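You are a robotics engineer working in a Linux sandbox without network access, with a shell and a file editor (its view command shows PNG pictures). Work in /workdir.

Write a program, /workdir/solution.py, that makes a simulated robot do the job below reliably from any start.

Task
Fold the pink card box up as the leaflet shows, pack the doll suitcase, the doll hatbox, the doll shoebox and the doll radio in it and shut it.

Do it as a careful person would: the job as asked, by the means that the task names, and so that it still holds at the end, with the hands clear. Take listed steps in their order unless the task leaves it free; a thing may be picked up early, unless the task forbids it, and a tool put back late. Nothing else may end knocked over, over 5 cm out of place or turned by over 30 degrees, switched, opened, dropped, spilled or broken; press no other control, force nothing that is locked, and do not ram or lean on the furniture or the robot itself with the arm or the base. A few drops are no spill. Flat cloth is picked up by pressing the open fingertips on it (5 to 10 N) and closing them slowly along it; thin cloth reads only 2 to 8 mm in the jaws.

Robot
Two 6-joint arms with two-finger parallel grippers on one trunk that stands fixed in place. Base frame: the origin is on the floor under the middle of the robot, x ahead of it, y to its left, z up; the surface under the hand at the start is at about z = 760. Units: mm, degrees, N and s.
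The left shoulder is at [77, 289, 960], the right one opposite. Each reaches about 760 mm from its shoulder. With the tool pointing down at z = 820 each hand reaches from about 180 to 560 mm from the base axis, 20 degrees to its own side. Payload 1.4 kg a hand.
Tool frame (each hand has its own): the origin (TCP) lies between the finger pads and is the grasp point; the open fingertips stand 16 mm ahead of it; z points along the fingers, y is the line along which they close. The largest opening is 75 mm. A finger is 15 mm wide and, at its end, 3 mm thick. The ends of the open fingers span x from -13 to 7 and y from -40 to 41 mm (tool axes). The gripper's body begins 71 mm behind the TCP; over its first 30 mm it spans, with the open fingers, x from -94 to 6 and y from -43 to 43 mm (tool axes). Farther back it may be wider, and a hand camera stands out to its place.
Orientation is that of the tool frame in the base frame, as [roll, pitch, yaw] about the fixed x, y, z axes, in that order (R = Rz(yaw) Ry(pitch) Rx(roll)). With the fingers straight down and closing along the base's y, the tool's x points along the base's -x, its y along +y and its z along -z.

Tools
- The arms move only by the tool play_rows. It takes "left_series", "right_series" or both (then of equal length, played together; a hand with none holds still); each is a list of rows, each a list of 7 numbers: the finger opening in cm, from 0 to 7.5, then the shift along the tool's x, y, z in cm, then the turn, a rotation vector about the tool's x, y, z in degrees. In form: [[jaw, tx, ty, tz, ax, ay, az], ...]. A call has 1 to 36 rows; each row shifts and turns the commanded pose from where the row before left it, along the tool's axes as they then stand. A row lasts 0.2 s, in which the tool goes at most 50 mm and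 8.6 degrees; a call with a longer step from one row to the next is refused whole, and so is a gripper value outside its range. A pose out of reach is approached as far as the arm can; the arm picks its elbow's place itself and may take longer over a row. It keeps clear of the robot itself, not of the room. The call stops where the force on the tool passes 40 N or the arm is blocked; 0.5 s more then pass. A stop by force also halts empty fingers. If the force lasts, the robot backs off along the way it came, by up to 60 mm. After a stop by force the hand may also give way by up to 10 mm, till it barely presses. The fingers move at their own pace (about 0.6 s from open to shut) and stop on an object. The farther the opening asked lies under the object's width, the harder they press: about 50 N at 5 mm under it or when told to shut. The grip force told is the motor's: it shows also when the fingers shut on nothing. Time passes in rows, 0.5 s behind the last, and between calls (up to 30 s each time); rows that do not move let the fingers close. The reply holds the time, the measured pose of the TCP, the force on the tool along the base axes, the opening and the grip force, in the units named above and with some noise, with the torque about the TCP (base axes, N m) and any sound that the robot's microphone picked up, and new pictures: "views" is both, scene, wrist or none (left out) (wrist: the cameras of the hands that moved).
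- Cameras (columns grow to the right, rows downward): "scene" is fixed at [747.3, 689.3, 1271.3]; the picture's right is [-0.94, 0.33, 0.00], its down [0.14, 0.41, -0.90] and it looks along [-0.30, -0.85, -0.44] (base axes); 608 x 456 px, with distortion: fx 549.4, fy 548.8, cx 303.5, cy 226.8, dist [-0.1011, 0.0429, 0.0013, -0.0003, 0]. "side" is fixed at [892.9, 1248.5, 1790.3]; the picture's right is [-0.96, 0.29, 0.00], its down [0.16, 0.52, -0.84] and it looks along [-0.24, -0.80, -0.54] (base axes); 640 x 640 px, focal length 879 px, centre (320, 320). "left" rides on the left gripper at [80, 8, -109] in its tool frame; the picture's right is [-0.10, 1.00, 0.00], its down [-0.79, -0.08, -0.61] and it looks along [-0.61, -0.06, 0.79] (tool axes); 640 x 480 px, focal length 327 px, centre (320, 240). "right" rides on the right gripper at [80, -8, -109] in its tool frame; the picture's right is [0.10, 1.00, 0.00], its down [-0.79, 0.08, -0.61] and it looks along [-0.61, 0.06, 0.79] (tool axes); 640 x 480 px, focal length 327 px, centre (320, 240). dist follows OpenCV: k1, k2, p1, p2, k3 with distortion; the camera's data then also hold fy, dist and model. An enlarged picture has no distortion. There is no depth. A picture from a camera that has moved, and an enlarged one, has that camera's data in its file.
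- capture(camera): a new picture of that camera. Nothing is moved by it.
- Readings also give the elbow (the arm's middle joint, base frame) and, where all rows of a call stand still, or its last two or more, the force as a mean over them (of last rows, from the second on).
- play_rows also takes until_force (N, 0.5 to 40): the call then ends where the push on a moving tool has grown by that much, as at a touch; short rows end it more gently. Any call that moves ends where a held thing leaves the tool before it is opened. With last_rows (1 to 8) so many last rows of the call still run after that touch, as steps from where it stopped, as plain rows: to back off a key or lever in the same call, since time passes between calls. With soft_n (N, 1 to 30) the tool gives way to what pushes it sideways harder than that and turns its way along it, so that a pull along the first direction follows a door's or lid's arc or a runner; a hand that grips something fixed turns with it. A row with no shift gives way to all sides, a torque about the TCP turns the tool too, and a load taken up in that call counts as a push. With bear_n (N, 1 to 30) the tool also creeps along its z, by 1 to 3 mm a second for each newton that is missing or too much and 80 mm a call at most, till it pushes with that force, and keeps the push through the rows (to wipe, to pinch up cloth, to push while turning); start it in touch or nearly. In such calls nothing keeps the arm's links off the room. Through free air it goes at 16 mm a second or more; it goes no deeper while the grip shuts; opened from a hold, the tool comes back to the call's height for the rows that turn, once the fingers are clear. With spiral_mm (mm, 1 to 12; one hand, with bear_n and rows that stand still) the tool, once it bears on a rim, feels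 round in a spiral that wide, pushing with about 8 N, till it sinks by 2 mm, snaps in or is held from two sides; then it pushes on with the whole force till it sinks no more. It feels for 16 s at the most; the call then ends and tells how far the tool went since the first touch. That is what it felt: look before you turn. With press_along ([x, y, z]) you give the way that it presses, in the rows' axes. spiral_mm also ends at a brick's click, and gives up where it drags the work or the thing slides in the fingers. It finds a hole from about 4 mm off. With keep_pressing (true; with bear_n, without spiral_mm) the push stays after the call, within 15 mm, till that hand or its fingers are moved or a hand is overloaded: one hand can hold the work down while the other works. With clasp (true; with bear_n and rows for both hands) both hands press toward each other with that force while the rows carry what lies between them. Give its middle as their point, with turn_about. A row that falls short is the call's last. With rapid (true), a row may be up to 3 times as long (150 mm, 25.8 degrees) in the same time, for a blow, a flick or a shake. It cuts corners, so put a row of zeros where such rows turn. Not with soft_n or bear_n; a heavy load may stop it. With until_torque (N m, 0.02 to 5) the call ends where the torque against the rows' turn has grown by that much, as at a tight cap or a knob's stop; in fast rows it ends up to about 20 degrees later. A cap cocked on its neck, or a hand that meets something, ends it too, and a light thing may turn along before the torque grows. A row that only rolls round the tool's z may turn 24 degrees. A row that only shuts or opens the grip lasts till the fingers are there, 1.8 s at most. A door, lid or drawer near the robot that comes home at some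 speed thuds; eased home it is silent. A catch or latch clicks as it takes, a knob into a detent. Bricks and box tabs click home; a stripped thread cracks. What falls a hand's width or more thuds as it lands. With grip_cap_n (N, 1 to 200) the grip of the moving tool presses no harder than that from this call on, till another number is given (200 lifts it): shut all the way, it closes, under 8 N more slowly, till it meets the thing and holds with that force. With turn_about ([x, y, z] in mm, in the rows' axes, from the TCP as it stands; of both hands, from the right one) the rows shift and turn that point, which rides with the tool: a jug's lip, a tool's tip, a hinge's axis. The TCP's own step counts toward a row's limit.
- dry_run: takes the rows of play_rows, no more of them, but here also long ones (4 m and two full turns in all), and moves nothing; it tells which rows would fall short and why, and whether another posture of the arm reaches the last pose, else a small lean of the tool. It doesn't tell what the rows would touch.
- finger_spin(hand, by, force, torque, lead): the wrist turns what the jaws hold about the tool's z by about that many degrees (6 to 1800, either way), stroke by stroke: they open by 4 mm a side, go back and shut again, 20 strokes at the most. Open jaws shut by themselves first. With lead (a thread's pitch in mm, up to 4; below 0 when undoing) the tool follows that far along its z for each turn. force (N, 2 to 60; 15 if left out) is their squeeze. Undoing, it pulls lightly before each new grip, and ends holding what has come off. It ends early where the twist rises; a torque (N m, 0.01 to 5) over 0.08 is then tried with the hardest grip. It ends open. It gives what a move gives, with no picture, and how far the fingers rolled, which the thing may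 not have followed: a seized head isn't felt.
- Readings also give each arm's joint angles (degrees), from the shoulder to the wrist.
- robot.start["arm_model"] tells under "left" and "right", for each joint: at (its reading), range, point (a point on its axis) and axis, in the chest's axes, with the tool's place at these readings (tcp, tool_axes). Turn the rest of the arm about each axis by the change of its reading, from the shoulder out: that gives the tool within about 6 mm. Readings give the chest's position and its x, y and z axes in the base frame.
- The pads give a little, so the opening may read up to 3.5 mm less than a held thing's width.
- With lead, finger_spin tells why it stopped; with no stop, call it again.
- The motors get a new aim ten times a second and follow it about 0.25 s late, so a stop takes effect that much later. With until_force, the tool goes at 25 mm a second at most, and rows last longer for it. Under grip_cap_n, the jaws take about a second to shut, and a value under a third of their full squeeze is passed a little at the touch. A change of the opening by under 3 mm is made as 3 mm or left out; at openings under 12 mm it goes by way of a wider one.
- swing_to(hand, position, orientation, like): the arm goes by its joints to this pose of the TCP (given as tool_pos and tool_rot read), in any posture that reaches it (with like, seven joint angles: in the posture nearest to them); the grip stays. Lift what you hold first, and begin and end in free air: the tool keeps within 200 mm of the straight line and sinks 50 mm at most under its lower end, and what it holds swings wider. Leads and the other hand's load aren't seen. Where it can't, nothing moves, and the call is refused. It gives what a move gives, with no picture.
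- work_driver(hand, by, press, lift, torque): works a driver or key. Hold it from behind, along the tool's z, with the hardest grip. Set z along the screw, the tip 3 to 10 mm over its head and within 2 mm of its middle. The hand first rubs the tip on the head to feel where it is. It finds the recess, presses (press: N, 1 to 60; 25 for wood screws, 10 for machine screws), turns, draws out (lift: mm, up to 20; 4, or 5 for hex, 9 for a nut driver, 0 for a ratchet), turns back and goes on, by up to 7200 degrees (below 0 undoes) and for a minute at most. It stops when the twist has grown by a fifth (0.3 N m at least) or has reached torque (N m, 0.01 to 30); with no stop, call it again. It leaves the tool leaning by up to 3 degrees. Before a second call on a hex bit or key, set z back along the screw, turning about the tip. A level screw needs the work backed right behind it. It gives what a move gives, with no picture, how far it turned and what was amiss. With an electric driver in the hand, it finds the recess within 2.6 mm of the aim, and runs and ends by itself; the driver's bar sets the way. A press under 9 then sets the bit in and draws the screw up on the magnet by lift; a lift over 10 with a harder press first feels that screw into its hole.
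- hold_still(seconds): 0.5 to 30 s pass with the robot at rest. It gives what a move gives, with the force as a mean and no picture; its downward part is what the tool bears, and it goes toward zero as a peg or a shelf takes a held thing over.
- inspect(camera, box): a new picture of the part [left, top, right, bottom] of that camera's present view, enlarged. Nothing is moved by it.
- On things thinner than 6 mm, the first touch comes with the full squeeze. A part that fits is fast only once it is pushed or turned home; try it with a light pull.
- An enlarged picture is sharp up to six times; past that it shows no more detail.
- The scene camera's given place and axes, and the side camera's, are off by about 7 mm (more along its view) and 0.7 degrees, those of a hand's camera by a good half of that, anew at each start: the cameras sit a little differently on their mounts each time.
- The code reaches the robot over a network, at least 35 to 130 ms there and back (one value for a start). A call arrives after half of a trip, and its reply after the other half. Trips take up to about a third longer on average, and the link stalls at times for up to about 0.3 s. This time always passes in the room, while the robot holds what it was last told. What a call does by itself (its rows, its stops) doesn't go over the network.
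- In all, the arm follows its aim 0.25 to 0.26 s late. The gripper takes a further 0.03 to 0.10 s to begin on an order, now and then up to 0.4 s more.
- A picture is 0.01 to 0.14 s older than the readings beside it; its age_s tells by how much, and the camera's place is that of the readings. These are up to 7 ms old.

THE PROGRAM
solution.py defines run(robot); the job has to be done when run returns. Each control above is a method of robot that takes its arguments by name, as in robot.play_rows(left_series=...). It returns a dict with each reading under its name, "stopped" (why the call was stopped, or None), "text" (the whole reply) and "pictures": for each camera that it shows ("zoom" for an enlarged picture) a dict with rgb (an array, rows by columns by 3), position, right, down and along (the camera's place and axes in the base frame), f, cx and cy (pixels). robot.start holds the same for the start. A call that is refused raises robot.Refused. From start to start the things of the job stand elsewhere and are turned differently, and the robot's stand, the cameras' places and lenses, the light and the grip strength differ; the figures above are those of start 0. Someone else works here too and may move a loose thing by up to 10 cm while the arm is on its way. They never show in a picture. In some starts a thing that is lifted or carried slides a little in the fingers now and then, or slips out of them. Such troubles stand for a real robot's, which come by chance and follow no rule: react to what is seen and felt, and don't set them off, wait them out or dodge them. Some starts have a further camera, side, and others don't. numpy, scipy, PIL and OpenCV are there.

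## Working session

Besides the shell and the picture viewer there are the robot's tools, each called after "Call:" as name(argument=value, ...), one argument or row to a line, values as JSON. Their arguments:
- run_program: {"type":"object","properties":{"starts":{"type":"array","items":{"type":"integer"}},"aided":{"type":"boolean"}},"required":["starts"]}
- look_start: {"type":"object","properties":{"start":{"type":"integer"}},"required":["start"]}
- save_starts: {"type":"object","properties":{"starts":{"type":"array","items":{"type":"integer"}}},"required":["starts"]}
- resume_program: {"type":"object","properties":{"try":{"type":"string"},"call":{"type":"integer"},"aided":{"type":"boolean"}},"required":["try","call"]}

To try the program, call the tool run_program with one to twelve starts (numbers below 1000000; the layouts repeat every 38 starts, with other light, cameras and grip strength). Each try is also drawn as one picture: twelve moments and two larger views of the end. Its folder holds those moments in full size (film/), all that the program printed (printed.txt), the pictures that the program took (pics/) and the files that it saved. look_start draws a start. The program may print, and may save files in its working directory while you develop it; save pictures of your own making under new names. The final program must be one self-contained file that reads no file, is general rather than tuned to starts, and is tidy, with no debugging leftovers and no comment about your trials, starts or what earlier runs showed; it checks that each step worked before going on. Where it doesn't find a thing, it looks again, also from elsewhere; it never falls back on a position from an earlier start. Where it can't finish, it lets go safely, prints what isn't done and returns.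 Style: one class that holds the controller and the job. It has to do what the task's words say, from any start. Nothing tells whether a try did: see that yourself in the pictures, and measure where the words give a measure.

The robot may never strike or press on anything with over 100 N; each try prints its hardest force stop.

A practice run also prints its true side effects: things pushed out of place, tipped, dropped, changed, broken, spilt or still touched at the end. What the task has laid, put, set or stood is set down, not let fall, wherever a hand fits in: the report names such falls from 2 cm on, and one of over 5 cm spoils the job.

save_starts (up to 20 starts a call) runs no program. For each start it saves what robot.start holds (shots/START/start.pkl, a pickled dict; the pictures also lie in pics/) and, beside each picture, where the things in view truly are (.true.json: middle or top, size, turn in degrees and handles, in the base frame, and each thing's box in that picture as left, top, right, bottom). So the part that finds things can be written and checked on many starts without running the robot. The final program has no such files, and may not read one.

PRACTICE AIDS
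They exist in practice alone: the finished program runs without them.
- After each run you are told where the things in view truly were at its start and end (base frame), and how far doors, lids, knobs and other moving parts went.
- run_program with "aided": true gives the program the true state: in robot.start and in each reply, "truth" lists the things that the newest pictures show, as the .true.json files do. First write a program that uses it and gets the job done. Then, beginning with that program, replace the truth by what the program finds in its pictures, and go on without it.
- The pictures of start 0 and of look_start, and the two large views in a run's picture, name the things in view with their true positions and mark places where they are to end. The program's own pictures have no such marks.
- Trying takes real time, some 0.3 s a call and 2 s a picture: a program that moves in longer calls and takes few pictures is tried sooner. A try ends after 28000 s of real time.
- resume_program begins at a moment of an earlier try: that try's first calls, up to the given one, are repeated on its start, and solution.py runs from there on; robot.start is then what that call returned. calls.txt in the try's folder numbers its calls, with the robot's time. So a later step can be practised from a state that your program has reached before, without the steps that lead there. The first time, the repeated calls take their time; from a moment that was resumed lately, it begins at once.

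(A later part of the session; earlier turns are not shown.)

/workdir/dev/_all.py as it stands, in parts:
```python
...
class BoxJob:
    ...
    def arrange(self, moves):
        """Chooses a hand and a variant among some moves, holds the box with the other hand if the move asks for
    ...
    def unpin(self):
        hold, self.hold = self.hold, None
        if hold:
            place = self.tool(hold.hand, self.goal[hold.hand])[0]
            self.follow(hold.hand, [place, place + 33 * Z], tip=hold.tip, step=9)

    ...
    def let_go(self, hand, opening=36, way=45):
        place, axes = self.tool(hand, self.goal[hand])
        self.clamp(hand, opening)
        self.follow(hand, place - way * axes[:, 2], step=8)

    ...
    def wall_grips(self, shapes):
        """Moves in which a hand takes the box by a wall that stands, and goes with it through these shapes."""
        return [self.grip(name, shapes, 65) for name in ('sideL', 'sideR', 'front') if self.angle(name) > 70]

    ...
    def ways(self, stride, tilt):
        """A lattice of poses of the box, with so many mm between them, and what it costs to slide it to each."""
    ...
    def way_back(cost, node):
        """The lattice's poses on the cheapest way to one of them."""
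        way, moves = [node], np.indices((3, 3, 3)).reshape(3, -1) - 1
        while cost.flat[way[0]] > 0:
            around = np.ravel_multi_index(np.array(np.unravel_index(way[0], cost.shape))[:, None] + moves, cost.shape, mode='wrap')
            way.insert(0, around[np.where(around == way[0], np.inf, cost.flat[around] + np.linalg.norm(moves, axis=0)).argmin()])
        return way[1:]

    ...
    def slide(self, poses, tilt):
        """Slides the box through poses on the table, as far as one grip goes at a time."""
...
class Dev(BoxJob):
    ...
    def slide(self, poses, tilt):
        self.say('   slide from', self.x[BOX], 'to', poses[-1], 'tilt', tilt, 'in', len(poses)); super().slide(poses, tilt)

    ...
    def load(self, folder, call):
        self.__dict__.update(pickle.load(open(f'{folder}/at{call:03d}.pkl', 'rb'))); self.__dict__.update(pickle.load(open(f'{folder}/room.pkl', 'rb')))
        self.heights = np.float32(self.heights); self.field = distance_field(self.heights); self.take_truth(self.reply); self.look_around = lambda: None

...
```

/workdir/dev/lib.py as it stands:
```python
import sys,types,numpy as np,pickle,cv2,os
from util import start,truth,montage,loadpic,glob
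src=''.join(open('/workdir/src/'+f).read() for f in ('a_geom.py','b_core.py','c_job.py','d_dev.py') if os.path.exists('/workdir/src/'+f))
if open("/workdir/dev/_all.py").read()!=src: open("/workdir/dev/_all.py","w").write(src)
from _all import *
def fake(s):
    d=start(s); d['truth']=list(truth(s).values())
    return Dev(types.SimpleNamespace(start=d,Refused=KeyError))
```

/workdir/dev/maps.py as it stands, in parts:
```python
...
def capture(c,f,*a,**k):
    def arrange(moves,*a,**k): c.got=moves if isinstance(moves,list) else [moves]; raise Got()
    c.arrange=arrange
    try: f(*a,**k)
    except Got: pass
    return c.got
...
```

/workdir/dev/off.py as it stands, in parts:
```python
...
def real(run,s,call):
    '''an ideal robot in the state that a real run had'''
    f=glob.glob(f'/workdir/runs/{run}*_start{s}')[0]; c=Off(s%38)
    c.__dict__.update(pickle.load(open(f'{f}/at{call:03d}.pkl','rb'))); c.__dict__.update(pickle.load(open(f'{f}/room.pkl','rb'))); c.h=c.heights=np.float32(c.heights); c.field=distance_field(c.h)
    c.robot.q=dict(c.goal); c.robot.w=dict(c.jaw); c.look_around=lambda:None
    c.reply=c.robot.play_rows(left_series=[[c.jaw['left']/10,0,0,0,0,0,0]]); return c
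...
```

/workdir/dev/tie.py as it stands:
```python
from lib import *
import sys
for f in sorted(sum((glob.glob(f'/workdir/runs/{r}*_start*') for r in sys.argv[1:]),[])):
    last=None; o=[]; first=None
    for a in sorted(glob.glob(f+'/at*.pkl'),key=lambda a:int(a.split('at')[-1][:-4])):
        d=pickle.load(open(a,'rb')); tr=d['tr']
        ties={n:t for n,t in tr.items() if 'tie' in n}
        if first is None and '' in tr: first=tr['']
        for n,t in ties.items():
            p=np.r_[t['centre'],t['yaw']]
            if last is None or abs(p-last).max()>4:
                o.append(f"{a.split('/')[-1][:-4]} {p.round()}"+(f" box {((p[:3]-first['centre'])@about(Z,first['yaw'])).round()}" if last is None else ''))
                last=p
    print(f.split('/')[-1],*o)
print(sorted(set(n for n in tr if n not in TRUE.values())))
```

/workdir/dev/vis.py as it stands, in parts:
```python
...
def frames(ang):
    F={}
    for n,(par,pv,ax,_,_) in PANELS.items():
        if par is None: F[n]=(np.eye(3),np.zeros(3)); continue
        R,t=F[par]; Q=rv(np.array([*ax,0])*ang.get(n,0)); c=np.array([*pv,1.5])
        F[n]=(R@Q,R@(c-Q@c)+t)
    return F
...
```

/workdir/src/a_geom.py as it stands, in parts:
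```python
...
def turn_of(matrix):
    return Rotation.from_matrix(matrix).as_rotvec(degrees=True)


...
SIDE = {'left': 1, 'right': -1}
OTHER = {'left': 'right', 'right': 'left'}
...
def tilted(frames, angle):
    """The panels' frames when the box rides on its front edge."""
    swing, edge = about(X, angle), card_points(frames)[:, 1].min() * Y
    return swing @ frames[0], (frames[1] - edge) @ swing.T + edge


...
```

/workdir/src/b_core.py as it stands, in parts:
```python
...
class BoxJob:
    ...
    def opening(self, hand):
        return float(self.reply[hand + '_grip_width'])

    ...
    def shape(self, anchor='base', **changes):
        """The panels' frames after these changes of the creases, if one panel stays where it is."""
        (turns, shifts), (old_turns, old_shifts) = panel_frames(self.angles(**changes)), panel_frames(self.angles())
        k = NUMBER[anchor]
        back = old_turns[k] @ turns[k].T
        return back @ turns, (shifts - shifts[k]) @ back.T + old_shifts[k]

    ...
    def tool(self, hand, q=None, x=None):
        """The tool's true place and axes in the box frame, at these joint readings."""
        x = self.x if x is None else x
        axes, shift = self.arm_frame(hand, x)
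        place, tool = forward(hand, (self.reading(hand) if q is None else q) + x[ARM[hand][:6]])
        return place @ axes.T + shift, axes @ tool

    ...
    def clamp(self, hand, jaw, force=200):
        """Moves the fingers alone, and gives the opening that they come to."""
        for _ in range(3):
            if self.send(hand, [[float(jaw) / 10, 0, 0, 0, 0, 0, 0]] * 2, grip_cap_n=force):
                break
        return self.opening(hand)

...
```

View /workdir/m1.png

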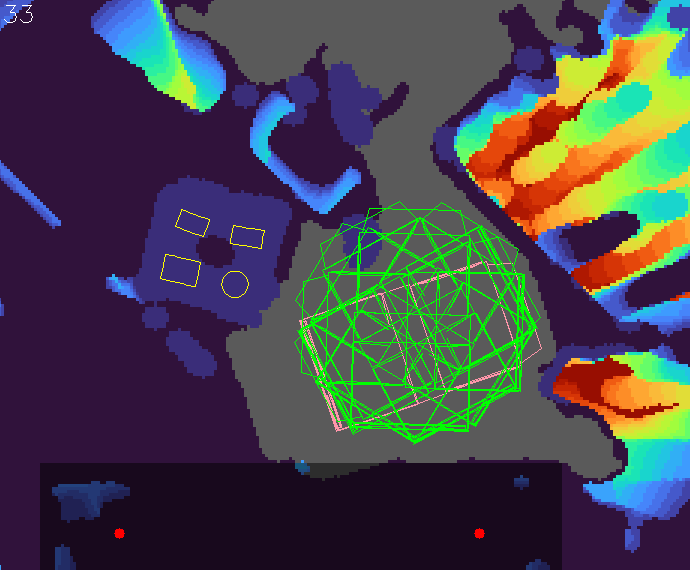

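```bash
cd /workdir/src; cat e28.py; cat mk.sh; sed -n 700,712p ../runs/083_start71/calls.txt | cut -c1-150; grep -n "def follow" -A42 b_core.py; grep -n "def clamp" -A20 b_core.py; grep -n "^GRIPS" -A6 a_geom.py
```

```text
class Exp(Dev):
    def advance(self, groups):
        if self.angle('sideL') > 4.5: raise GivenUp('ok')
        super().advance(groups)


def run(robot):
    c = Exp(robot); c.quiet = False; c.record = False; c.load('/workdir/runs/081_start59', 175)
    c.go()
#!/bin/bash
cd /workdir/src; cat a_geom.py b_core.py $( [ -f c_job.py ] && echo c_job.py ) d_dev.py "$@" > /workdir/solution.py; python -c "import ast;ast.parse(open('/workdir/solution.py').read())"
700 966.8 s inspect
701 966.9 s inspect
702 967.0 s capture
703 970.6 s dry_run
704 973.4 s play_rows
705 984.3 s dry_run
706 991.9 s play_rows
707 992.0 s dry_run
708 995.2 s play_rows
709 995.2 s inspect
710 995.3 s inspect
711 995.4 s capture
712 995.5 s capture
621:    def follow(self, hand, places, axes=None, jaws=None, forces=0., tip=(0, 0, 15), step=4):
622-        """Leads the tool through poses of the box frame, while a point of it pushes with these forces."""
623-        places = np.reshape(places, (-1, 3))
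624-        last = (*self.tool(hand, self.goal[hand]), self.jaw[hand], self.force[hand])
625-        keys = zip(places, np.broadcast_to(last[1] if axes is None else axes, (len(places), 3, 3)),
626-                   np.broadcast_to(last[2] if jaws is None else jaws, len(places)), np.broadcast_to(forces, places.shape))
627-        path = []
628-        for key in keys:
629-            swing = turn_of(key[1] @ last[1].T)
630-            length = max(np.linalg.norm(key[0] - last[0]), 1.5 * np.linalg.norm(swing), abs(key[2] - last[2]) / 2)
631-            for u in np.linspace(0, 1, int(max(length / step, np.linalg.norm(key[3] - last[3]) / 4)) + 2)[1:]:
632-                path.append([turn(u * swing) @ last[1] if i == 1 else last[i] + u * (key[i] - last[i]) for i in range(4)])
633-            last = key
634-        places, axes, jaws, forces = map(np.array, zip(*path))
635-        goals = self.joints(hand, places, axes)[0]
636-        extra = self.push(hand, goals, forces, tip)
637-        self.play(hand, goals, jaws, extra * GIVE / np.maximum(shift_by(hand, goals, extra), GIVE)[:, None])
638-        self.force[hand] = forces[-1]
639-
640-    def leans(self, most=60, count=6000):
641-        """Random tool axes that lean from straight down by no more than so much."""
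642-        lean, bearing = most * np.sqrt(self.random.random(count)), self.random.uniform(0, 360, count)
643-        return turn(np.c_[cos(bearing), sin(bearing), 0 * lean] * lean[:, None]) @ \
644-            about(Z, self.random.uniform(0, 360, count)) @ DOWN
645-
646-    # ------------------------------------------------------------ looking around
647-
648-    def lookouts(self, hand, low, high, steep, count=60000):
649-        """Random joint readings with the fingers between two corners (box frame) and the camera looking down at
650-        least so steeply; and the camera's axes and place at each."""
651-        axes = self.leans(70, count)
652-        places = self.random.uniform(low, high, (count, 3))
653-        q, room = self.joints(hand, places, axes)
654-        eyes, axes = places + axes @ MOUNT[hand][1], axes @ MOUNT[hand][0]
655-        good = (room > 7) & (axes[:, 2, 2] < -sin(steep)) & (q[:, 1] > -40)
656-        return q[good], axes[good], eyes[good]
657-
658-    @staticmethod
659-    def in_sight(axes, eyes, points):
660-        """For each of a hand camera's poses, which points lie in the part of its picture that the hand leaves free."""
661-        x, y, z = np.moveaxis((points - eyes[:, None]) @ axes, -1, 0)
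662-        return (abs(x) < .9 * z) & (y > -.68 * z) & (y < .12 * z)
663-
580:    def clamp(self, hand, jaw, force=200):
581-        """Moves the fingers alone, and gives the opening that they come to."""
582-        for _ in range(3):
583-            if self.send(hand, [[float(jaw) / 10, 0, 0, 0, 0, 0, 0]] * 2, grip_cap_n=force):
584-                break
585-        return self.opening(hand)
586-
587-    def travel(self, hand, way, jaw):
588-        """Takes a hand through free air, by way of these joint readings. Its fingers move once they are clear."""
589-        stops, goals = [self.reading(hand), *way], []
590-        for a, b in zip(stops[:-1], stops[1:]):
591-            if goals and np.array_equal(a, b):
592-                continue
593-            places, axes = forward(hand, np.linspace(a, b, 9))
594-            length = np.linalg.norm(np.diff(places, axis=0), axis=1).max() * 8
595-            swing = np.linalg.norm(turn_of(np.swapaxes(axes[:-1], 1, 2) @ axes[1:]), axis=1).max() * 8
596-            count = int(max(length / 34, swing / 6)) + 2
597-            share = np.linspace(0, 1, count + 1)[1:, None]
598-            goals += list(a + (b - a) * (share - .1 * sin(360 * share)))
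599-        clear = np.min([self.clearance(hand, np.array(goals), opening) for opening in np.linspace(jaw, self.jaw[hand], 3)], 0)
600-        self.play(hand, goals, np.where(np.arange(len(goals)) < np.argmax(clear >= min(clear.max(), 10)), self.jaw[hand], jaw))
243:GRIPS = {'sideL': ([(-130, -35, 1.5), (-130, 48, 1.5)], X), 'sideR': ([(130, -35, 1.5), (130, 48, 1.5)], -X),
244-         'wingL': ([(-117, 168, 1.5), (-117, 205, 1.5)], X), 'wingR': ([(117, 168, 1.5), (117, 205, 1.5)], -X),
245-         'front': ([(-70, -113, 4), (70, -113, 4)], Y)}
246-# Where a panel is held down, and by which walls the rest of the blank is then tipped up.
247-TIPPING = {'front': (((-22, -92), (22, -83)), ('sideL', 'sideR')),
248-           'sideL': (((-116, -30), (-107, 30)), ('sideR',)), 'sideR': (((107, -30), (116, 30)), ('sideL',)),
249-           'wingL': (((-109, 182), (-102, 212)), ('sideR', 'wingR')), 'wingR': (((102, 182), (109, 212)), ('sideL', 'wingL')),
```

```bash
cd /workdir/src; cat > e30.py <<'E'

class Exp(Dev):
    def follow(self, hand, places, axes=None, jaws=None, forces=0., tip=(0, 0, 15), step=4):
        if inspect.stack()[1].function == 'slide' and np.ndim(places) == 2:
            for k in range(len(places)):
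                BoxJob.follow(self, hand, places[k], axes[k], step=step)
                if k % 2 == 0 or k < 3:
                    for cam in ('scene', OTHER[hand]): self.robot.capture(camera=cam)
                    t = self.tr; p, R = self.tool(hand)
                    print(k, 'z', {n: t[n]['centre'][2] - 760 for n in ('', 'front wall', 'left side', 'right side', 'back wall', 'lid', 'lid flap', 'left lid wing', 'right lid wing') if n in t}, 'tilt', t[''].get('tilt'), t['back wall']['now'], t['lid']['now'], t['twist tie']['centre'], 'err', (p - places[k]).round(1), turn_of(R @ axes[k].T).round(1))
        else: super().follow(hand, places, axes, jaws, forces, tip, step)


def run(robot):
    c = Exp(robot); c.record = False; c.load('/workdir/runs/083_start71', 702)
    c.unpin(); c.unsure = []; c.failed = {h: [] for h in SIDE}
    poses, cost = c.ways(18., 7)
    d = poses - [469.2, -273.7, 398.5]; d[:, 2] = (d[:, 2] + 180) % 360 - 180
    c.slide(poses[c.way_back(cost, np.argmin((d ** 2).sum(1)))][:16], 7)
    print(c.tr[''], c.tr['lid'])
E
./mk.sh e30.py
```

```text
(no output)
```

Call:
resume_program(
  try="083_start71",
  call=702,
  aided=true,
)

```text
start 71: the program ran to its end; ended at 1019 s after 82 calls; force stops 0; side effects: tie was pushed out of place; picture: runs/084_start71/film.png
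truly, at the start (base frame, mm): pink card box middle [340.0, -101.0, 761.0], turned -162.0 degrees; doll suitcase middle [494.0, 196.0, 773.0], turned -100.0 degrees; pink card box inside top [341.0, -102.0, 763.0], turned -162.0 degrees; doll hatbox middle [475.0, 107.0, 773.0], turned -104.0 degrees; doll shoebox middle [577.0, 175.0, 773.0], turned -111.0 degrees; doll radio middle [554.0, 86.0, 772.0], turned -98.0 degrees; pink card box right side middle [226.0, -138.0, 761.0], turned to 0.0 degrees (shut 90.0, open 0.0); pink card box back wall middle [370.0, -192.0, 761.0], turned to -0.0 degrees (shut 90.0, open 0.0); pink card box front wall middle [311.0, -10.0, 761.0], turned to -0.0 degrees (shut 90.0, open 0.0); pink card box right back ear middle [255.0, -228.0, 761.0], turned to 0.0 degrees (shut 90.0, open 0.0); pink card box wall top middle [303.0, 16.0, 761.0], turned to -0.0 degrees (shut 90.0, open 0.0); pink card box right front ear middle [196.0, -45.0, 761.0], turned to -0.0 degrees (shut 90.0, open 0.0); pink card box left side middle [455.0, -64.0, 761.0], turned to 0.0 degrees (shut 90.0, open 0.0); pink card box inner wall middle [294.0, 42.0, 761.0], turned to 0.0 degrees (shut 90.0, open 0.0); pink card box left back ear middle [484.0, -155.0, 761.0], turned to 0.0 degrees (shut 90.0, open 0.0); pink card box lid middle [397.0, -278.0, 761.0], turned to 0.0 degrees (shut 90.0, open 0.0)
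truly, at the end (base frame, mm): pink card box middle [388.0, -302.0, 761.0], turned -3.0 degrees; doll suitcase middle [494.0, 196.0, 773.0], turned -100.0 degrees; pink card box inside top [388.0, -300.0, 763.0], turned -3.0 degrees; doll hatbox middle [475.0, 107.0, 773.0], turned -104.0 degrees; doll shoebox middle [577.0, 175.0, 773.0], turned -111.0 degrees; doll radio middle [554.0, 86.0, 772.0], turned -98.0 degrees; pink card box left side middle [292.0, -297.0, 786.0], turned to 91.4 degrees (shut 90.0, open 0.0); pink card box left back ear middle [322.0, -231.0, 785.0], turned to 92.7 degrees (shut 90.0, open 0.0); pink card box left front ear middle [318.0, -367.0, 785.0], turned to 89.6 degrees (shut 90.0, open 0.0); pink card box wall top middle [385.0, -370.0, 810.0], turned to 80.0 degrees (shut 90.0, open 0.0); pink card box inner wall middle [385.0, -366.0, 787.0], turned to 99.0 degrees (shut 90.0, open 0.0); pink card box front wall middle [384.0, -373.0, 786.0], turned to 89.5 degrees (shut 90.0, open 0.0); pink card box back wall middle [392.0, -206.0, 762.0], turned to 1.1 degrees (shut 90.0, open 0.0); pink card box right back ear middle [460.0, -238.0, 785.0], turned to 92.8 degrees (shut 90.0, open 0.0); pink card box left lid wing middle [307.0, -109.0, 782.0], turned to 95.7 degrees (shut 90.0, open 0.0); red dress doll left leg middle [278.0, -474.0, 837.0], turned to 25.0 degrees (shut 0.0, open 90.0)
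truly, parts that move: pink card box right side turns from 90 (shut) to 0 (open) degrees: 0 at the start, 0 to 150.5 on the way, 91.1 at the end; pink card box back wall turns from 90 (shut) to 0 (open) degrees: -0 at the start, -1.5 to 14.4 on the way, 1.1 at the end; pink card box front wall turns from 90 (shut) to 0 (open) degrees: -0 at the start, -0 to 91.1 on the way, 89.5 at the end; pink card box right back ear turns from 90 (shut) to 0 (open) degrees: 0 at the start, -34.7 to 172 on the way, 92.8 at the end; pink card box wall top turns from 90 (shut) to 0 (open) degrees: -0 at the start, -0 to 98.1 on the way, 80 at the end; pink card box right front ear turns from 90 (shut) to 0 (open) degrees: -0 at the start, -43.6 to 172 on the way, 89.6 at the end; pink card box left side turns from 90 (shut) to 0 (open) degrees: 0 at the start, 0 to 161.6 on the way, 91.4 at the end; pink card box inner wall turns from 90 (shut) to 0 (open) degrees: 0 at the start, 0 to 110.2 on the way, 99 at the end
': 30.0, 'left side': 31.0, 'right side': 26.0, 'back wall': 7.0, 'lid': 2.0, 'lid flap': 2.0, 'left lid wing': 25.0, 'right lid wing': 20.0} tilt 0 0.1 -0.0 [545.0, -103.0, 764.0] err [-0.7 -2.9  0.4] [-0.1  0.2 -0.1]
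2 z {'': 7.0, 'front wall': 31.0, 'left side': 31.0, 'right side': 26.0, 'back wall': 7.0, 'lid': 2.0, 'lid flap': 2.0, 'left lid wing': 25.0, 'right lid wing': 20.0} tilt 0 0.1 -0.0 [545.0, -103.0, 764.0] err [ 0.  -2.7  0.7] [-0.2  0.  -0.1]
4 z {'': 2.0, 'front wall': 26.0, 'left side': 26.0, 'right side': 26.0, 'back wall': 2.0, 'lid': 2.0, 'lid flap': 2.0, 'left lid wing': 20.0, 'right lid wing': 20.0} tilt 0 0.2 -0.0 [545.0, -103.0, 764.0] err [ 2.  -1.8 -3.9] [-0.2 -0.1  0.1]
6 z {'': 3.0, 'front wall': 27.0, 'left side': 27.0, 'right side': 27.0, 'back wall': 3.0, 'lid': 2.0, 'lid flap': 2.0, 'left lid wing': 21.0, 'right lid wing': 20.0} tilt 0 0.2 -0.0 [545.0, -103.0, 764.0] err [ 2.5 -1.4 -3.2] [-0.2 -0.1  0.1]
8 z {'': 5.0, 'front wall': 29.0, 'left side': 29.0, 'right side': 29.0, 'back wall': 5.0, 'lid': 2.0, 'lid flap': 2.0, 'left lid wing': 22.0, 'right lid wing': 20.0} tilt 0 0.3 -0.0 [545.0, -103.0, 764.0] err [ 1.3 -2.1 -1.8] [ 0.  -0.4 -0.3]
10 z {'': 4.0, 'front wall': 28.0, 'left side': 28.0, 'right side': 28.0, 'back wall': 4.0, 'lid': 2.0, 'lid flap': 2.0, 'left lid wing': 24.0, 'right lid wing': 20.0} tilt 0 1.0 -0.0 [545.0, -103.0, 764.0] err [ 1.9 -1.7 -2.4] [-0.2 -0.2 -0.3]
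12 z {'': 5.0, 'front wall': 29.0, 'left side': 30.0, 'right side': 29.0, 'back wall': 5.0, 'lid': 2.0, 'lid flap': 2.0, 'left lid wing': 25.0, 'right lid wing': 20.0} tilt 0 0.9 -0.0 [545.0, -103.0, 764.0] err [ 2.6 -2.6 -1.3] [-0.2 -0.2 -0.1]
14 z {'': 6.0, 'front wall': 31.0, 'left side': 31.0, 'right side': 30.0, 'back wall': 6.0, 'lid': 2.0, 'lid flap': 2.0, 'left lid wing': 25.0, 'right lid wing': 20.0} tilt 0 0.7 -0.0 [545.0, -103.0, 764.0] err [ 5.1 -1.7 -0.2] [ 0.1 -0.6 -0.3]
16 z {'': 3.0, 'front wall': 27.0, 'left side': 27.0, 'right side': 29.0, 'back wall': 4.0, 'lid': 2.0, 'lid flap': 2.0, 'left lid wing': 24.0, 'right lid wing': 20.0} tilt 0 0.9 -0.0 [545.0, -103.0, 764.0] err [ 1.7 -1.1 -1. ] [ 0.  -0.4  0. ]
{'name': 'pink card box', 'centre': [388.0, -302.0, 761.0], 'size': [193.0, 143.0, 3.0], 'yaw': -3.0, 'tilt': 0, 'foot_top_z': [760.0, 763.0]} {'name': 'pink card box lid', 'centre': [398.0, -277.0, 762.0], 'moves': 'turns', 'axis': [-0.95, -0.3, 0.0], 'pivot': [378.0, -213.0, 762.0], 'now': -0.0, 'shut_open': [90.0, 0.0]}
```

```bash
cd /workdir/dev; head -5 ../runs/084_start71/printed.txt | cut -c1-330; grep -v "miss" ../runs/084_start71/log.txt | head -12 | cut -c1-200; cat > t85.py <<'E'
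from off import *
c=real('083',71,702)
fr=c.shape()
m=c.wall_grips([tilted(fr,7),tilted(fr,7),fr])[0]
a=np.broadcast_to(m.axes,m.places.shape+(3,))[0]
print(m.places[0]); print([turn_of(x@a[1].T).round(1) for x in a])
E
python t85.py; grep -n "def about" -A6 ../src/a_geom.py
```

```text
0 z {'': 2.0, 'front wall': 26.0, 'left side': 26.0, 'right side': 26.0, 'back wall': 3.0, 'lid': 2.0, 'lid flap': 2.0, 'left lid wing': 21.0, 'right lid wing': 20.0} tilt 0 0.1 -0.0 [545.0, -103.0, 764.0] err [ 1.1 -0.1 -3.6] [ 0.1 -0.1 -0.1]
1 z {'': 6.0, 'front wall': 30.0, 'left side': 31.0, 'right side': 26.0, 'back wall': 7.0, 'lid': 2.0, 'lid flap': 2.0, 'left lid wing': 25.0, 'right lid wing': 20.0} tilt 0 0.1 -0.0 [545.0, -103.0, 764.0] err [-0.7 -2.9  0.4] [-0.1  0.2 -0.1]
2 z {'': 7.0, 'front wall': 31.0, 'left side': 31.0, 'right side': 26.0, 'back wall': 7.0, 'lid': 2.0, 'lid flap': 2.0, 'left lid wing': 25.0, 'right lid wing': 20.0} tilt 0 0.1 -0.0 [545.0, -103.0, 764.0] err [ 0.  -2.7  0.7] [-0.2  0.  -0.1]
4 z {'': 2.0, 'front wall': 26.0, 'left side': 26.0, 'right side': 26.0, 'back wall': 2.0, 'lid': 2.0, 'lid flap': 2.0, 'left lid wing': 20.0, 'right lid wing': 20.0} tilt 0 0.2 -0.0 [545.0, -103.0, 764.0] err [ 2.  -1.8 -3.9] [-0.2 -0.1  0.1]
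6 z {'': 3.0, 'front wall': 27.0, 'left side': 27.0, 'right side': 27.0, 'back wall': 3.0, 'lid': 2.0, 'lid flap': 2.0, 'left lid wing': 21.0, 'right lid wing': 20.0} tilt 0 0.2 -0.0 [545.0, -103.0, 764.0] err [ 2.5 -1.4 -3.2] [-0.2 -0.1  0.1]
704 l follow tip [-44.1 157.3  35.2] err [-1.7 -0.1 -0.5] F [ 0.2 -2.2 -0.4] w 0.0 front=90 top=80 inner=99 sideR=91 sideL=91 earR=90 earL=90 rearR=93 rearL=93 wingR=95 wingL=96 box [ 342.  -99. -162.
   slide from [346.9 -99.6 198.5] to [ 397.3 -297.8  358.5] tilt 7 in 16
   chose right q [22.2 44.  88.2 47.5 83.3 95.6] lean 6 at [-95.9   7.7  35. ] hold None 1s
   look 42 n4 q46  off [ 0.3 -1.4  0.1] 
714 r follow tip [-94.5   5.8  18.9] err [ 1.7 -0.4 -1.2] F [-0.1  0.1  0.9] w 36.1  t=986/1355
716 r follow tip [-95.4   6.5  18.9] err [ 0.8  1.  -0.8] F [-0.4  0.1  0.5] w 36.1  t=986/1356
773 r follow tip [105.8 165.6  28.4] err [ 1.7 -2.2 -1.1] F [-0.5  1.3 -0.7] w 2.3 box [ 386. -298.   -2.] t=1013/1437
775 r follow tip [106.5 168.9  29. ] err [ 3.3 -1.4 -0.9] F [ 1.9 -0.2 -0.1] w 2.3 box [ 386. -300.   -2.] t=1014/1440
777 r follow tip [103.5 167.9  29.1] err [3.  1.3 8.5] F [1.9 1.5 7.1] w 2.3 back=2 box [ 389. -301.   -3.] t=1015/1443
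780 r follow tip [-94.7   9.6  65.4] err [-2.5 -1.   0.1] F [ 0.3 -0.1 -2.2] w 36.1  t=1018/1448
   look 43 n4 q43  off [ 3.5 -0.8  0.7] rearL:84/93 
[[-95.3  36.4  70.9]
 [-95.9   9.3  35. ]
 [-95.9   4.4  44.6]
 [-95.9   4.4  44.6]
 [-95.9   9.3  35. ]]
[array([0., 0., 0.]), array([0., 0., 0.]), array([ 7., -0., -0.]), array([ 7., -0., -0.]), array([0., 0., 0.])]
28:def about(axis, angle):
29-    """Rotation matrices of angles about one axis."""
30-    cross = np.cross(np.eye(3), axis)
31-    return np.eye(3) + np.multiply.outer(sin(angle), cross) + np.multiply.outer(1 - cos(angle), cross @ cross)
32-
33-
34-def turn_of(matrix):
```

```bash
cd /workdir/runs; for d in 083_start*; do echo -n "${d##*start}: "; awk '/slide from/{t=$(NF-2)} /slide tip/{last=$0} /let_go tip/&&last{match(last,/err \[[^]]*\]/); s=substr(last,RSTART+5,RLENGTH-6); n=split(s,a," "); printf "%s:%s ", t, a[n]; last=""}' $d/log.txt; echo; done
```

```text
125: 0:-0.3 0:-0.4 0:1.1 0:-0.4 0:0.5 0:0.2 0:-0.5 7:2.8 7:-1. 7:-2.1 7:0.6 7:-1.8 7:0.8 7:5.5 7:0.1 7:0.5 7:-1. 
60: 0:5.8 7:6.7 7:8. 7:-0.2 7:3.5 7:2.6 
65: 7:0.6 7:0.4 7:6.1 7:1. 
67: 0:-1.2 7:2. 7:-2.2 7:-3.3 
68: 7:-0.6 7:-0.7 7:-0. 
69: 0:-0.8 7:-1. 7:-5. 7:7.8 
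70: 7:0.8 7:-1.6 7:-2.1 
71: 7:9.3 7:-0.6 7:0.5 7:-2.5 7:-0.6 7:-1.3 7:2.6 
72: 0:3. 0:-0.6 7:-1. 7:3.2 7:1.3 7:-1.1 7:-5.5 7:1.5 
74: 0:-1.5 0:5.3 7:1.9 7:2.9 
75: 0:1.3 0:-0.5 0:-2.5 0:0.1 7:1.7 7:0.2 7:-4.3 7:3.2 7:-2.3 
```

```bash
cd /workdir/src; cat > e30.py <<'E'

def run(robot):
    c = Dev(robot); c.record = False; c.load('/workdir/runs/083_start71', 702)
    c.unpin(); c.unsure = []; c.failed = {h: [] for h in SIDE}
    fr = c.shape()
    def up(frames, z): return frames[0], frames[1] + z * Z
    seq = [(0, 6), (0, 12), (4, 12), (7, 12), (7, 6), (7, 0), (10, 0), (7, 0), (0, 8), (0, 0), (3.5, 0), (7, 0), (10, 0), (0, 0)]
    hand, move = c.arrange(c.wall_grips([up(tilted(fr, a), z) for a, z in seq])[:1])
    c.follow(hand, move.places[1], move.axes[1], step=7)
    c.clamp(hand, 0)
    for cam in ('scene',): robot.capture(camera=cam)
    print(hand, move.places[1])
    for k in range(2, len(move.places)):
        c.follow(hand, move.places[k], move.axes[k], step=8)
        c.robot.capture(camera='scene')
        t = c.fresh; p, R = c.tool(hand)
        print(seq[k - 2], {n[:9]: int(t[n]['centre'][2] - 760) for n in ('', 'front wall', 'left side', 'right side', 'back wall', 'lid', 'lid flap', 'left lid wing') if n in t}, 'err', (p - move.places[k]).round(1), turn_of(R @ move.axes[k].T).round(1), c.reply[hand + '_contact_force'][2], c.reply[hand + '_finger_force'], c.opening(hand))
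    c.let_go(hand)
E
./mk.sh e30.py
```

```text
(no output)
```

Call:
resume_program(
  try="083_start71",
  call=702,
  aided=true,
)

```text
start 71: the program ran to its end; ended at 1011 s after 63 calls; force stops 0; side effects: none; picture: runs/085_start71/film.png
truly, at the start (base frame, mm): pink card box middle [340.0, -101.0, 761.0], turned -162.0 degrees; doll suitcase middle [494.0, 196.0, 773.0], turned -100.0 degrees; pink card box inside top [341.0, -102.0, 763.0], turned -162.0 degrees; doll hatbox middle [475.0, 107.0, 773.0], turned -104.0 degrees; doll shoebox middle [577.0, 175.0, 773.0], turned -111.0 degrees; doll radio middle [554.0, 86.0, 772.0], turned -98.0 degrees; pink card box right side middle [226.0, -138.0, 761.0], turned to 0.0 degrees (shut 90.0, open 0.0); pink card box back wall middle [370.0, -192.0, 761.0], turned to -0.0 degrees (shut 90.0, open 0.0); pink card box front wall middle [311.0, -10.0, 761.0], turned to -0.0 degrees (shut 90.0, open 0.0); pink card box right back ear middle [255.0, -228.0, 761.0], turned to 0.0 degrees (shut 90.0, open 0.0); pink card box wall top middle [303.0, 16.0, 761.0], turned to -0.0 degrees (shut 90.0, open 0.0); pink card box right front ear middle [196.0, -45.0, 761.0], turned to -0.0 degrees (shut 90.0, open 0.0); pink card box left side middle [455.0, -64.0, 761.0], turned to 0.0 degrees (shut 90.0, open 0.0); pink card box inner wall middle [294.0, 42.0, 761.0], turned to 0.0 degrees (shut 90.0, open 0.0); pink card box left back ear middle [484.0, -155.0, 761.0], turned to 0.0 degrees (shut 90.0, open 0.0); pink card box lid middle [397.0, -278.0, 761.0], turned to 0.0 degrees (shut 90.0, open 0.0)
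truly, at the end (base frame, mm): pink card box middle [340.0, -96.0, 761.0], turned -163.0 degrees; doll suitcase middle [494.0, 196.0, 773.0], turned -100.0 degrees; pink card box inside top [341.0, -97.0, 763.0], turned -163.0 degrees; doll hatbox middle [475.0, 107.0, 773.0], turned -104.0 degrees; doll shoebox middle [577.0, 175.0, 773.0], turned -111.0 degrees; doll radio middle [554.0, 86.0, 772.0], turned -98.0 degrees; pink card box left side middle [432.0, -67.0, 786.0], turned to 91.5 degrees (shut 90.0, open 0.0); pink card box left back ear middle [426.0, -139.0, 785.0], turned to 92.7 degrees (shut 90.0, open 0.0); pink card box wall top middle [320.0, -30.0, 810.0], turned to 80.0 degrees (shut 90.0, open 0.0); pink card box inner wall middle [321.0, -34.0, 787.0], turned to 99.0 degrees (shut 90.0, open 0.0); pink card box front wall middle [319.0, -27.0, 786.0], turned to 89.5 degrees (shut 90.0, open 0.0); twist tie middle [545.0, -103.0, 764.0], turned -135.0 degrees; pink card box back wall middle [368.0, -187.0, 762.0], turned to 0.4 degrees (shut 90.0, open 0.0); pink card box right back ear middle [294.0, -180.0, 785.0], turned to 92.9 degrees (shut 90.0, open 0.0); pink card box left lid wing middle [482.0, -250.0, 780.0], turned to 95.7 degrees (shut 90.0, open 0.0); pink card box right side middle [248.0, -124.0, 786.0], turned to 91.1 degrees (shut 90.0, open 0.0)
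truly, parts that move: pink card box right side turns from 90 (shut) to 0 (open) degrees: 0 at the start, 0 to 91.1 on the way, 91.1 at the end; pink card box back wall turns from 90 (shut) to 0 (open) degrees: -0 at the start, -0 to 0.4 on the way, 0.4 at the end; pink card box front wall turns from 90 (shut) to 0 (open) degrees: -0 at the start, -0 to 89.5 on the way, 89.5 at the end; pink card box right back ear turns from 90 (shut) to 0 (open) degrees: 0 at the start, 0 to 92.9 on the way, 92.9 at the end; pink card box wall top turns from 90 (shut) to 0 (open) degrees: -0 at the start, -0 to 80 on the way, 80 at the end; pink card box right front ear turns from 90 (shut) to 0 (open) degrees: -0 at the start, -0 to -0 on the way, -0 at the end; pink card box left side turns from 90 (shut) to 0 (open) degrees: 0 at the start, 0 to 91.5 on the way, 91.5 at the end; pink card box inner wall turns from 90 (shut) to 0 (open) degrees: 0 at the start, 0 to 99 on the way, 99 at the end
right [-95.9   6.1  35. ]
(0, 6) {'': 4, 'front wal': 28, 'left side': 27, 'back wall': 4, 'left lid ': 21} err [ 3.  -0.5 -5.3] [ 0.2 -0.6 -0.2] -0.6 50.1 2.3
(0, 12) {'': 11, 'front wal': 35, 'left side': 35, 'back wall': 11, 'left lid ': 29} err [-0.2 -1.7 -2.8] [ 0.   0.  -0.2] -1.9 49.9 2.3
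(4, 12) {'': 22, 'front wal': 42, 'left side': 47, 'back wall': 27, 'left lid ': 52} err [-1.3 -4.2  3.6] [-0.6  0.7  0. ] 0.3 50.0 2.3
(7, 12) {'': 22, 'front wal': 39, 'left side': 47, 'back wall': 33, 'left lid ': 62} err [ 0.3 -3.3 -0.3] [-0.5  0.2 -0. ] -1.4 50.0 2.3
(7, 6) {'': 15, 'front wal': 32, 'left side': 40, 'back wall': 26, 'left lid ': 55} err [-0.6 -2.9 -1.5] [-0.6  0.5 -0.1] 0.5 50.6 2.3
(7, 0) {'': 10, 'front wal': 26, 'left side': 34, 'back wall': 20, 'left lid ': 49} err [ 0.6 -2.3 -1.4] [-0.5  0.3 -0.1] 1.8 50.7 2.3
(10, 0) {'': 13, 'front wal': 25, 'left side': 37, 'back wall': 29, 'left lid ': 63} err [ 1.  -1.9 -1.1] [-0.1  0.1 -0.2] 0.3 50.1 2.3
(7, 0) {'': 10, 'front wal': 25, 'left side': 34, 'back wall': 21, 'left lid ': 50} err [-0.6 -1.1 -1.2] [-0.2  0.2 -0.3] 0.2 49.9 2.3
(0, 8) {'': 6, 'front wal': 30, 'left side': 29, 'back wall': 6, 'left lid ': 23} err [ 1.7 -0.8 -5.1] [-0.  -0.4 -0.4] -0.5 50.1 2.3
(0, 0) {'': 2, 'front wal': 27, 'left side': 26, 'back wall': 2, 'left lid ': 20} err [-0.2 -2.4  0.2] [-0.1  0.3 -0.2] 0.4 49.9 2.3
(3.5, 0) {'': 8, 'front wal': 28, 'left side': 32, 'back wall': 13, 'left lid ': 37} err [ 0.9 -2.3  0.8] [ 0.   0.  -0.2] -0.4 49.9 2.3
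(7, 0) {'': 12, 'front wal': 28, 'left side': 37, 'back wall': 23, 'left lid ': 52} err [ 0.4 -3.2  2. ] [-0.3  0.5 -0. ] -0.6 50.7 2.3
(10, 0) {'': 15, 'front wal': 27, 'left side': 40, 'back wall': 30, 'left lid ': 64} err [-0.2 -2.9  0.8] [-0.5  0.3  0.2] 1.0 50.1 2.3
(0, 0) {'': 2, 'front wal': 26, 'left side': 26, 'back wall': 2, 'left lid ': 20} err [-1.  -3.6 -0.2] [-0.1  0.4 -0.3] 1.8 49.9 2.3
```

```bash
cd /workdir/dev; ls -d ../runs/0[78]*_start* | sed 's/.*runs.//; s/_start.*//' | uniq -c | awk '$1>2' | tr '\n' ' '; python tie.py 07 080 081 082 2>&1 | cut -c1-260 | grep "at.*at[0-9]" | head -40; python tie.py 07 080 081 082 2>&1 | grep -c " at"
```

```text
      6 072       6 076       6 077       8 078      10 079      12 080      11 081      11 083 072_start0 at122 [ 616. -173.  764. -135.] box [-163.  126.    2.] at270 [ 617. -165.  764. -133.]
076_start1 at068 [ 545. -173.  764. -135.] box [-178.  114.    3.] at234 [ 543. -182.  764. -138.] at313 [ 549. -180.  764. -154.]
076_start2 at085 [ 580. -209.  764. -135.] box [-148.  194.    3.] at258 [ 581. -205.  764. -140.]
076_start33 at062 [ 545. -103.  764. -135.] box [-194.   65.    3.] at293 [ 562.  -76.  764. -154.]
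076_start4 at064 [ 651.  -67.  764. -135.] box [-265.   93.    3.] at700 [ 656.  -72.  764. -118.]
077_start3 at094 [608. -37. 764. -90.] box [-172.   92.    3.] at336 [ 543.   46.  764. -159.] at495 [ 544.   52.  764. -153.]
077_start7 at098 [ 510. -138.  764. -135.] box [-196.   58.    3.] at182 [ 514. -128.  764. -128.] at272 [ 515. -129.  764. -121.] at394 [ 528. -122.  764. -149.] at578 [ 507.  -60.  764. -141.]
077_start9 at096 [ 580.  -67.  764. -135.] box [-220.  203.    3.] at182 [ 598.  -14.  764. -123.] at437 [ 598.    2.  764. -116.]
079_start12 at176 [ 651.  -67.  764. -135.] box [-234.  108.    3.] at565 [ 659.  -60.  764. -161.]
079_start25 at167 [ 616.  -32.  764. -135.] box [-197.  129.    3.] at721 [ 682. -110.  764. -150.]
081_start64 at159 [ 545. -103.  764. -135.] box [-214.  176.    3.] at247 [ 549. -100.  764. -144.]
081_start87 at170 [ 474. -173.  764. -135.] box [-199.   70.    3.] at367 [ 463. -180.  764. -134.] at510 [ 468. -183.  763. -134.] at537 [ 452. -201.  763. -140.] at587 [ 449. -213.  763. -143.] at640 [ 440. -226.  763. -147.]
61
```

```bash
cd /workdir/src; sed -n 1,258p b_core.py
```

```text
# The estimate: the box's x, y and yaw; its creases; for each arm the joint offsets, the camera's mount and the
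# foot's place; each fixed camera's error; and the play of the joints in the newest picture.
BOX, CREASES = np.arange(3), np.arange(3, 18)
ARM = {'left': np.arange(18, 35), 'right': np.arange(35, 52)}
FIXED = {'scene': np.arange(52, 58), 'side': np.arange(58, 64)}
PLAY = np.arange(64, 70)
PARK = np.array([-10, -22, 92, 75, 90, 0.])
PLAY_SPREAD = np.array([.12, .06, .06, .1, .1, .1])


class GivenUp(Exception):
    """The job can't be finished."""


class Trouble(Exception):
    """A step can't be done."""


class OutOfReach(Trouble):
    """A step can't be done where the box stands."""


class Stopped(Trouble):
    """A move was stopped on its way."""


class Moved(Trouble):
    """A thing isn't where a step was planned for."""


class BoxJob:
    def __init__(self, robot):
        self.robot, self.reply = robot, robot.start
        self.random = np.random.default_rng(0)
        self.x = np.zeros(70)
        spread = np.r_[15, 15, 2, [.2] * 15, ([2] * 6 + [4, 4, 9] + [.5] * 3 + [5, 5, 3, .2, .2]) * 2,
                       [7, 7, 12, .7, .7, .7] * 2, PLAY_SPREAD]
        self.P = np.diag(spread ** 2)
        self.aim = {hand: forward(hand, self.reading(hand)) for hand in SIDE}
        self.goal = {hand: self.reading(hand) for hand in SIDE}
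        self.jaw = {hand: 75.0 for hand in SIDE}
        self.drag = {hand: np.array([.25, .55, .5, .38, .38, .35]) for hand in SIDE}
        self.force = {hand: np.zeros(3) for hand in SIDE}
        self.failed, self.unsure, self.bent = {hand: [] for hand in SIDE}, [], set()
        self.field, self.table, self.hold = distance_field(np.where(AFAR > 310, 300, 0)), None, None
        self.items, self.white, self.fixed, self.fallen, self.clicks = {}, {}, {}, set(), 0

    # ------------------------------------------------------------ where things are

    def reading(self, hand):
        return np.array(self.reply[hand + '_joint angles'], float)[[0, 1, 3, 4, 5, 6]]

    def opening(self, hand):
        return float(self.reply[hand + '_grip_width'])

    def angle(self, name):
        return self.x[CREASES[NUMBER[name]]]

    def angles(self, **changes):
        angles = self.x[CREASES]
        for name, angle in changes.items():
            angles[NUMBER[name]] = angle
        return angles

    def shape(self, anchor='base', **changes):
        """The panels' frames after these changes of the creases, if one panel stays where it is."""
        (turns, shifts), (old_turns, old_shifts) = panel_frames(self.angles(**changes)), panel_frames(self.angles())
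        k = NUMBER[anchor]
        back = old_turns[k] @ turns[k].T
        return back @ turns, (shifts - shifts[k]) @ back.T + old_shifts[k]

    def supposing(self, pose=None, **creases):
        """A stand-in for planning, in which the box has another pose or shape."""
        job = copy(self)
        job.x, job.P, job.items, job.hold = self.x.copy(), self.P.copy(), dict(self.items), None
        job.x[CREASES] = self.angles(**creases)
        job.shift_box(self.x[BOX] if pose is None else pose)
        return job

    def box_frame(self, x=None):
        x = self.x if x is None else x
        return about(Z, x[2]), np.array([x[0], x[1], TABLE])

    def arm_frame(self, hand, x=None):
        """Turn and shift from the frame in which an arm's joints are reckoned to the box frame."""
        x = self.x if x is None else x
        axes, origin = self.box_frame(x)
        error = x[ARM[hand]]
        tilt = turn([*error[15:], 0])
        return axes.T @ tilt, axes.T @ (arm_foot(hand) - tilt @ arm_foot(hand) + error[12:15] - origin)

    def tool(self, hand, q=None, x=None):
        """The tool's true place and axes in the box frame, at these joint readings."""
        x = self.x if x is None else x
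        axes, shift = self.arm_frame(hand, x)
        place, tool = forward(hand, (self.reading(hand) if q is None else q) + x[ARM[hand][:6]])
        return place @ axes.T + shift, axes @ tool

    def point(self, hand, tip):
        """Where a point of the tool is, in the box frame."""
        place, axes = self.tool(hand)
        return place + axes @ tip

    def joints(self, hand, place, tool):
        """The joint readings that put the tool at poses of the box frame, and the room left in reach."""
        axes, shift = self.arm_frame(hand)
        q, room = inverse(hand, (place - shift) @ axes, axes.T @ tool)
        q = q - self.x[ARM[hand][:6]]
        return q, np.minimum(room, joint_room(q))

    def mount(self, hand, x):
        axes, place = MOUNT[hand]
        return axes @ turn(x[ARM[hand][9:12]]), place + axes @ x[ARM[hand][6:9]]

    def camera(self, picture, x):
        """A picture's camera in the box frame."""
        name = picture['name']
        if name in SIDE:
            place, tool = self.tool(name, picture['joints'][name] + x[PLAY], x)
            axes, offset = self.mount(name, x)
            return tool @ axes, place + tool @ offset
        (axes, place), (box, origin) = picture['told'], self.box_frame(x)
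        return box.T @ axes @ turn(x[FIXED[name][3:]]), box.T @ (place + axes @ x[FIXED[name][:3]] - origin)

    def arm_balls(self, hand, q, opening):
        """Centres (box frame) and radii of the balls that outline an arm."""
        axes, shift = self.arm_frame(hand)
        place, tool, points, directions = chain(hand, q + self.x[ARM[hand][:6]])
        balls, (links, radii) = hand_balls(round(opening)), link_balls(points, directions, SIDE[hand])
        centres = np.concatenate([place[..., None, :] + balls[:, :3] @ np.swapaxes(tool, -1, -2), links], -2)
        return centres @ axes.T + shift, np.r_[balls[:, 3], radii]

    # ------------------------------------------------------------ seeing

    def shoot(self, name, box=None):
        if box is None:
            return self.develop(name, self.robot.capture(camera=name)['pictures'][name])
        return self.develop(name, self.robot.inspect(camera=name, box=[int(v) for v in box])['pictures']['zoom'])

    def develop(self, name, picture):
        image = cv2.GaussianBlur(picture['rgb'].astype(np.float32), (0, 0), .6)
        if name not in self.white:
            self.white[name] = white_of(image)
        return dict(picture, name=name, image=np.float32(image / self.white[name]), told=told_camera(picture),
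                    joints={hand: self.reading(hand) for hand in SIDE},
                    openings={hand: self.opening(hand) for hand in SIDE})

    def arm_mask(self, picture, x):
        """The pixels that the arms may cover."""
        axes, eye = self.camera(picture, x)
        mask = np.zeros(picture['rgb'].shape[:2], np.uint8)
        for hand in SIDE:
            q, opening = picture['joints'][hand], picture['openings'][hand]
            place, tool = self.tool(hand, q, x)
            own = hand == picture['name']
            for side in (1, -1):
                seen = (finger_points(side, opening) @ tool.T + place - eye) @ axes
                for piece in np.concatenate([seen[:-1], seen[1:]], 1):
                    if piece[:, 2].min() > 10:
                        cv2.fillConvexPoly(mask, cv2.convexHull(np.int32(project(picture, piece))), 1)
            centres, radii = self.arm_balls(hand, q, opening)
            for centre, radius in zip((centres - eye) @ axes, radii):
                if radius > 0 and centre[2] > 2 * radius and not (own and radius > 15):
                    cv2.circle(mask, np.int32(project(picture, centre)).tolist(),
                               int(1.3 * radius * picture['f'] / centre[2]), 1, -1)
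        return cv2.dilate(mask, np.ones((9, 9), np.uint8))

    def view(self, picture):
        """A picture with its camera in the base frame, the pixels that the arms leave free and those of the card."""
        (axes, eye), (box, origin) = self.camera(picture, self.x), self.box_frame()
        view = SimpleNamespace(picture=picture, image=picture['image'], axes=box @ axes, eye=origin + box @ eye,
                               free=self.arm_mask(picture, self.x) == 0)
        return varied(view, card=grown(silhouette(view, card_points(self.shape()) @ box.T + origin, CARD[:, 0]), 3))

    def card_cover(self, views, pose, angles):
        return cover(views, in_room(np.array([pose]), card_points(panel_frames(angles)))[0], CARD[:, 0])

    def find_box(self, pictures):
        """Finds the box anywhere on the table. Gives its likeliest pose, the likeliest that is turned the other
        way round, and the area of card that bears them out."""
        views = [self.view(picture) for picture in pictures]
        masks = [card_colour(view.image) for view in views]
        votes = ndimage.gaussian_filter(matches(views, masks) ** 2, 12)
        spot, angles = GROUND[np.unravel_index(votes.argmax(), votes.shape)], self.angles()
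        views = [weighed(view, 2 * mask - 1, spot, 4) for view, mask in zip(views, masks)]
        starts = [np.r_[(spot - about(Z, yaw) @ card_points(self.shape()).mean(0))[:2], yaw] for yaw in range(0, 360, 30)]
        fits = [climb(lambda pose: self.card_cover(views, pose, angles), start, [24, 24, 12], 1) for start in starts]
        fits = sorted((climb(lambda pose: self.card_cover(views, pose, angles), pose, [6, 6, 3], 2) for _, pose in fits),
                      key=lambda fit: -fit[0])
        area, best = fits[0]
        return [best] + [pose for _, pose in fits if cos(pose[2] - best[2]) < 0][:1], area

    def settle(self, poses, pictures):
        """Studies pictures with the box near each of some poses in turn, and keeps the estimate that fits them best,
        if it fits several of each hand's."""
        trials = []
        for job in map(self.supposing, poses):
            job.forget(BOX, [15, 15, 2])
            order = sorted(pictures, key=lambda picture: (picture['name'] in FIXED, job.card_shown(picture)), reverse=True)
            scores = [job.study(picture, 3) for picture in order]
            scores = [score or job.study(picture, 3) for score, picture in zip(scores, order)]
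            trials.append((sum(scores), job, [picture['name'] for score, picture in zip(scores, order) if score > 60]))
        self.trace('settle', [(round(a), j.x[BOX], ''.join(n[0] for n in names)) for a, j, names in trials])
        _, job, fitted = max(trials, key=lambda trial: trial[0])
        if min(map(fitted.count, SIDE)) < 3:
            return False
        self.x, self.P = job.x, job.P
        return True

    def find_items(self, names, pictures):
        """Finds items by their colours and sizes, and tells whether all are there. Things that lie together are preferred."""
        views, scores = [self.view(picture) for picture in pictures], {}
        for name in names:
            votes = matches(views, [grown(tint(view.image, ITEMS[name][1], view.card), 3, -3) > 0 for view in views])
            scores[name] = ndimage.gaussian_filter(votes, 2) - 2 * ndimage.gaussian_filter(votes, 9)
        company = sum(grown(score.clip(0), 28) for score in scores.values())
        company *= self.table is None or self.field[..., 5] > 0
        spots = {name: GROUND[np.unravel_index((score * company).argmax(), score.shape)] for name, score in scores.items()}
        return all([self.fit_item(name, views, np.r_[spot[:2], 0, 4]) for name, spot in spots.items()])

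    def screened(self, view, place):
        """The pixels of a view that show panels nearer than a place of the base frame."""
        (turns, shifts), (axes, origin) = self.shape(), self.box_frame()
        sides = ((((np.array([view.eye, place]) - origin) @ axes)[:, None] - shifts) * turns[:, :, 2]).sum(-1)
        nearer = (sides.prod(0) < 0)[CARD[:, 0].astype(int)]
        return silhouette(view, in_room(self.x[None, BOX], card_points((turns, shifts))[nearer])[0], CARD[nearer, 0])

    def fit_item(self, name, views, pose, reach=45):
        """Fits an item to its colour and to the edges of its top near a pose, and tells whether it is there."""
        middle, shown = np.r_[pose[:2], TABLE + pose[3] + 9], []
        around = middle + reach * np.array([[cos(a), sin(a), z] for a in range(0, 360, 30) for z in (-.3, .3)])
        for view in views:
            strength = grown(tint(view.image, ITEMS[name][1], view.card) * silhouette(view, around, 0 * around[:, 0]), -1, 1)
            coloured = strength > .55 * grown(strength, -1).max()
            blobs = cv2.findContours(np.uint8(grown(coloured, 6)), cv2.RETR_EXTERNAL, cv2.CHAIN_APPROX_SIMPLE)[0]
            if blobs:
                coloured &= cv2.fillPoly(0 * np.uint8(coloured), [max(blobs, key=cv2.contourArea)], 1) > 0
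                filled = cv2.fillConvexPoly(0 * np.uint8(coloured), cv2.convexHull(np.int32(np.argwhere(coloured)[:, ::-1])), 1)
                view = varied(view, free=view.free & ~self.screened(view, middle))
                light = np.log(view.image + 25)
                edges = np.minimum(np.linalg.norm(grown(light, 1) - grown(light, -1), axis=2), .2) * view.free
                edges = cv2.GaussianBlur(edges, (0, 0), view.picture['f'] / np.linalg.norm(view.eye - middle))
                shown.append(varied(weighed(view, 1.4 * filled - .4, middle, 1), edges=edges))
        if max((view.weights.clip(0).sum() for view in shown), default=0) < 400:
            return False

        def score(place):
            points = item_points(name, np.r_[place, pose[3]])
            return cover(shown, points, 0 * points[:, 0]) - 3 * np.linalg.norm(place[:2] - pose[:2]) - 150 * abs(sin(place[2] - pose[2])) + \
                sum(5000 * sample(view.edges, project(view.picture, (points[None, 1::2] - view.eye) @ view.axes)).mean() for view in shown)

        start = max((np.r_[pose[:2] + step, 0] for step in product(np.arange(25 - reach, reach - 24, 10), repeat=2)), key=score)
        _, place = max((climb(score, start + yaw * Z, [8, 8, 16], 3) for yaw in pose[2] + np.arange(-45, 91, 45)), key=lambda fit: fit[0])
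        self.items[name] = np.r_[place[:2], pose[2] + (name != 'hatbox') * ((place[2] - pose[2] + 90) % 180 - 90), pose[3]]
        return True
```

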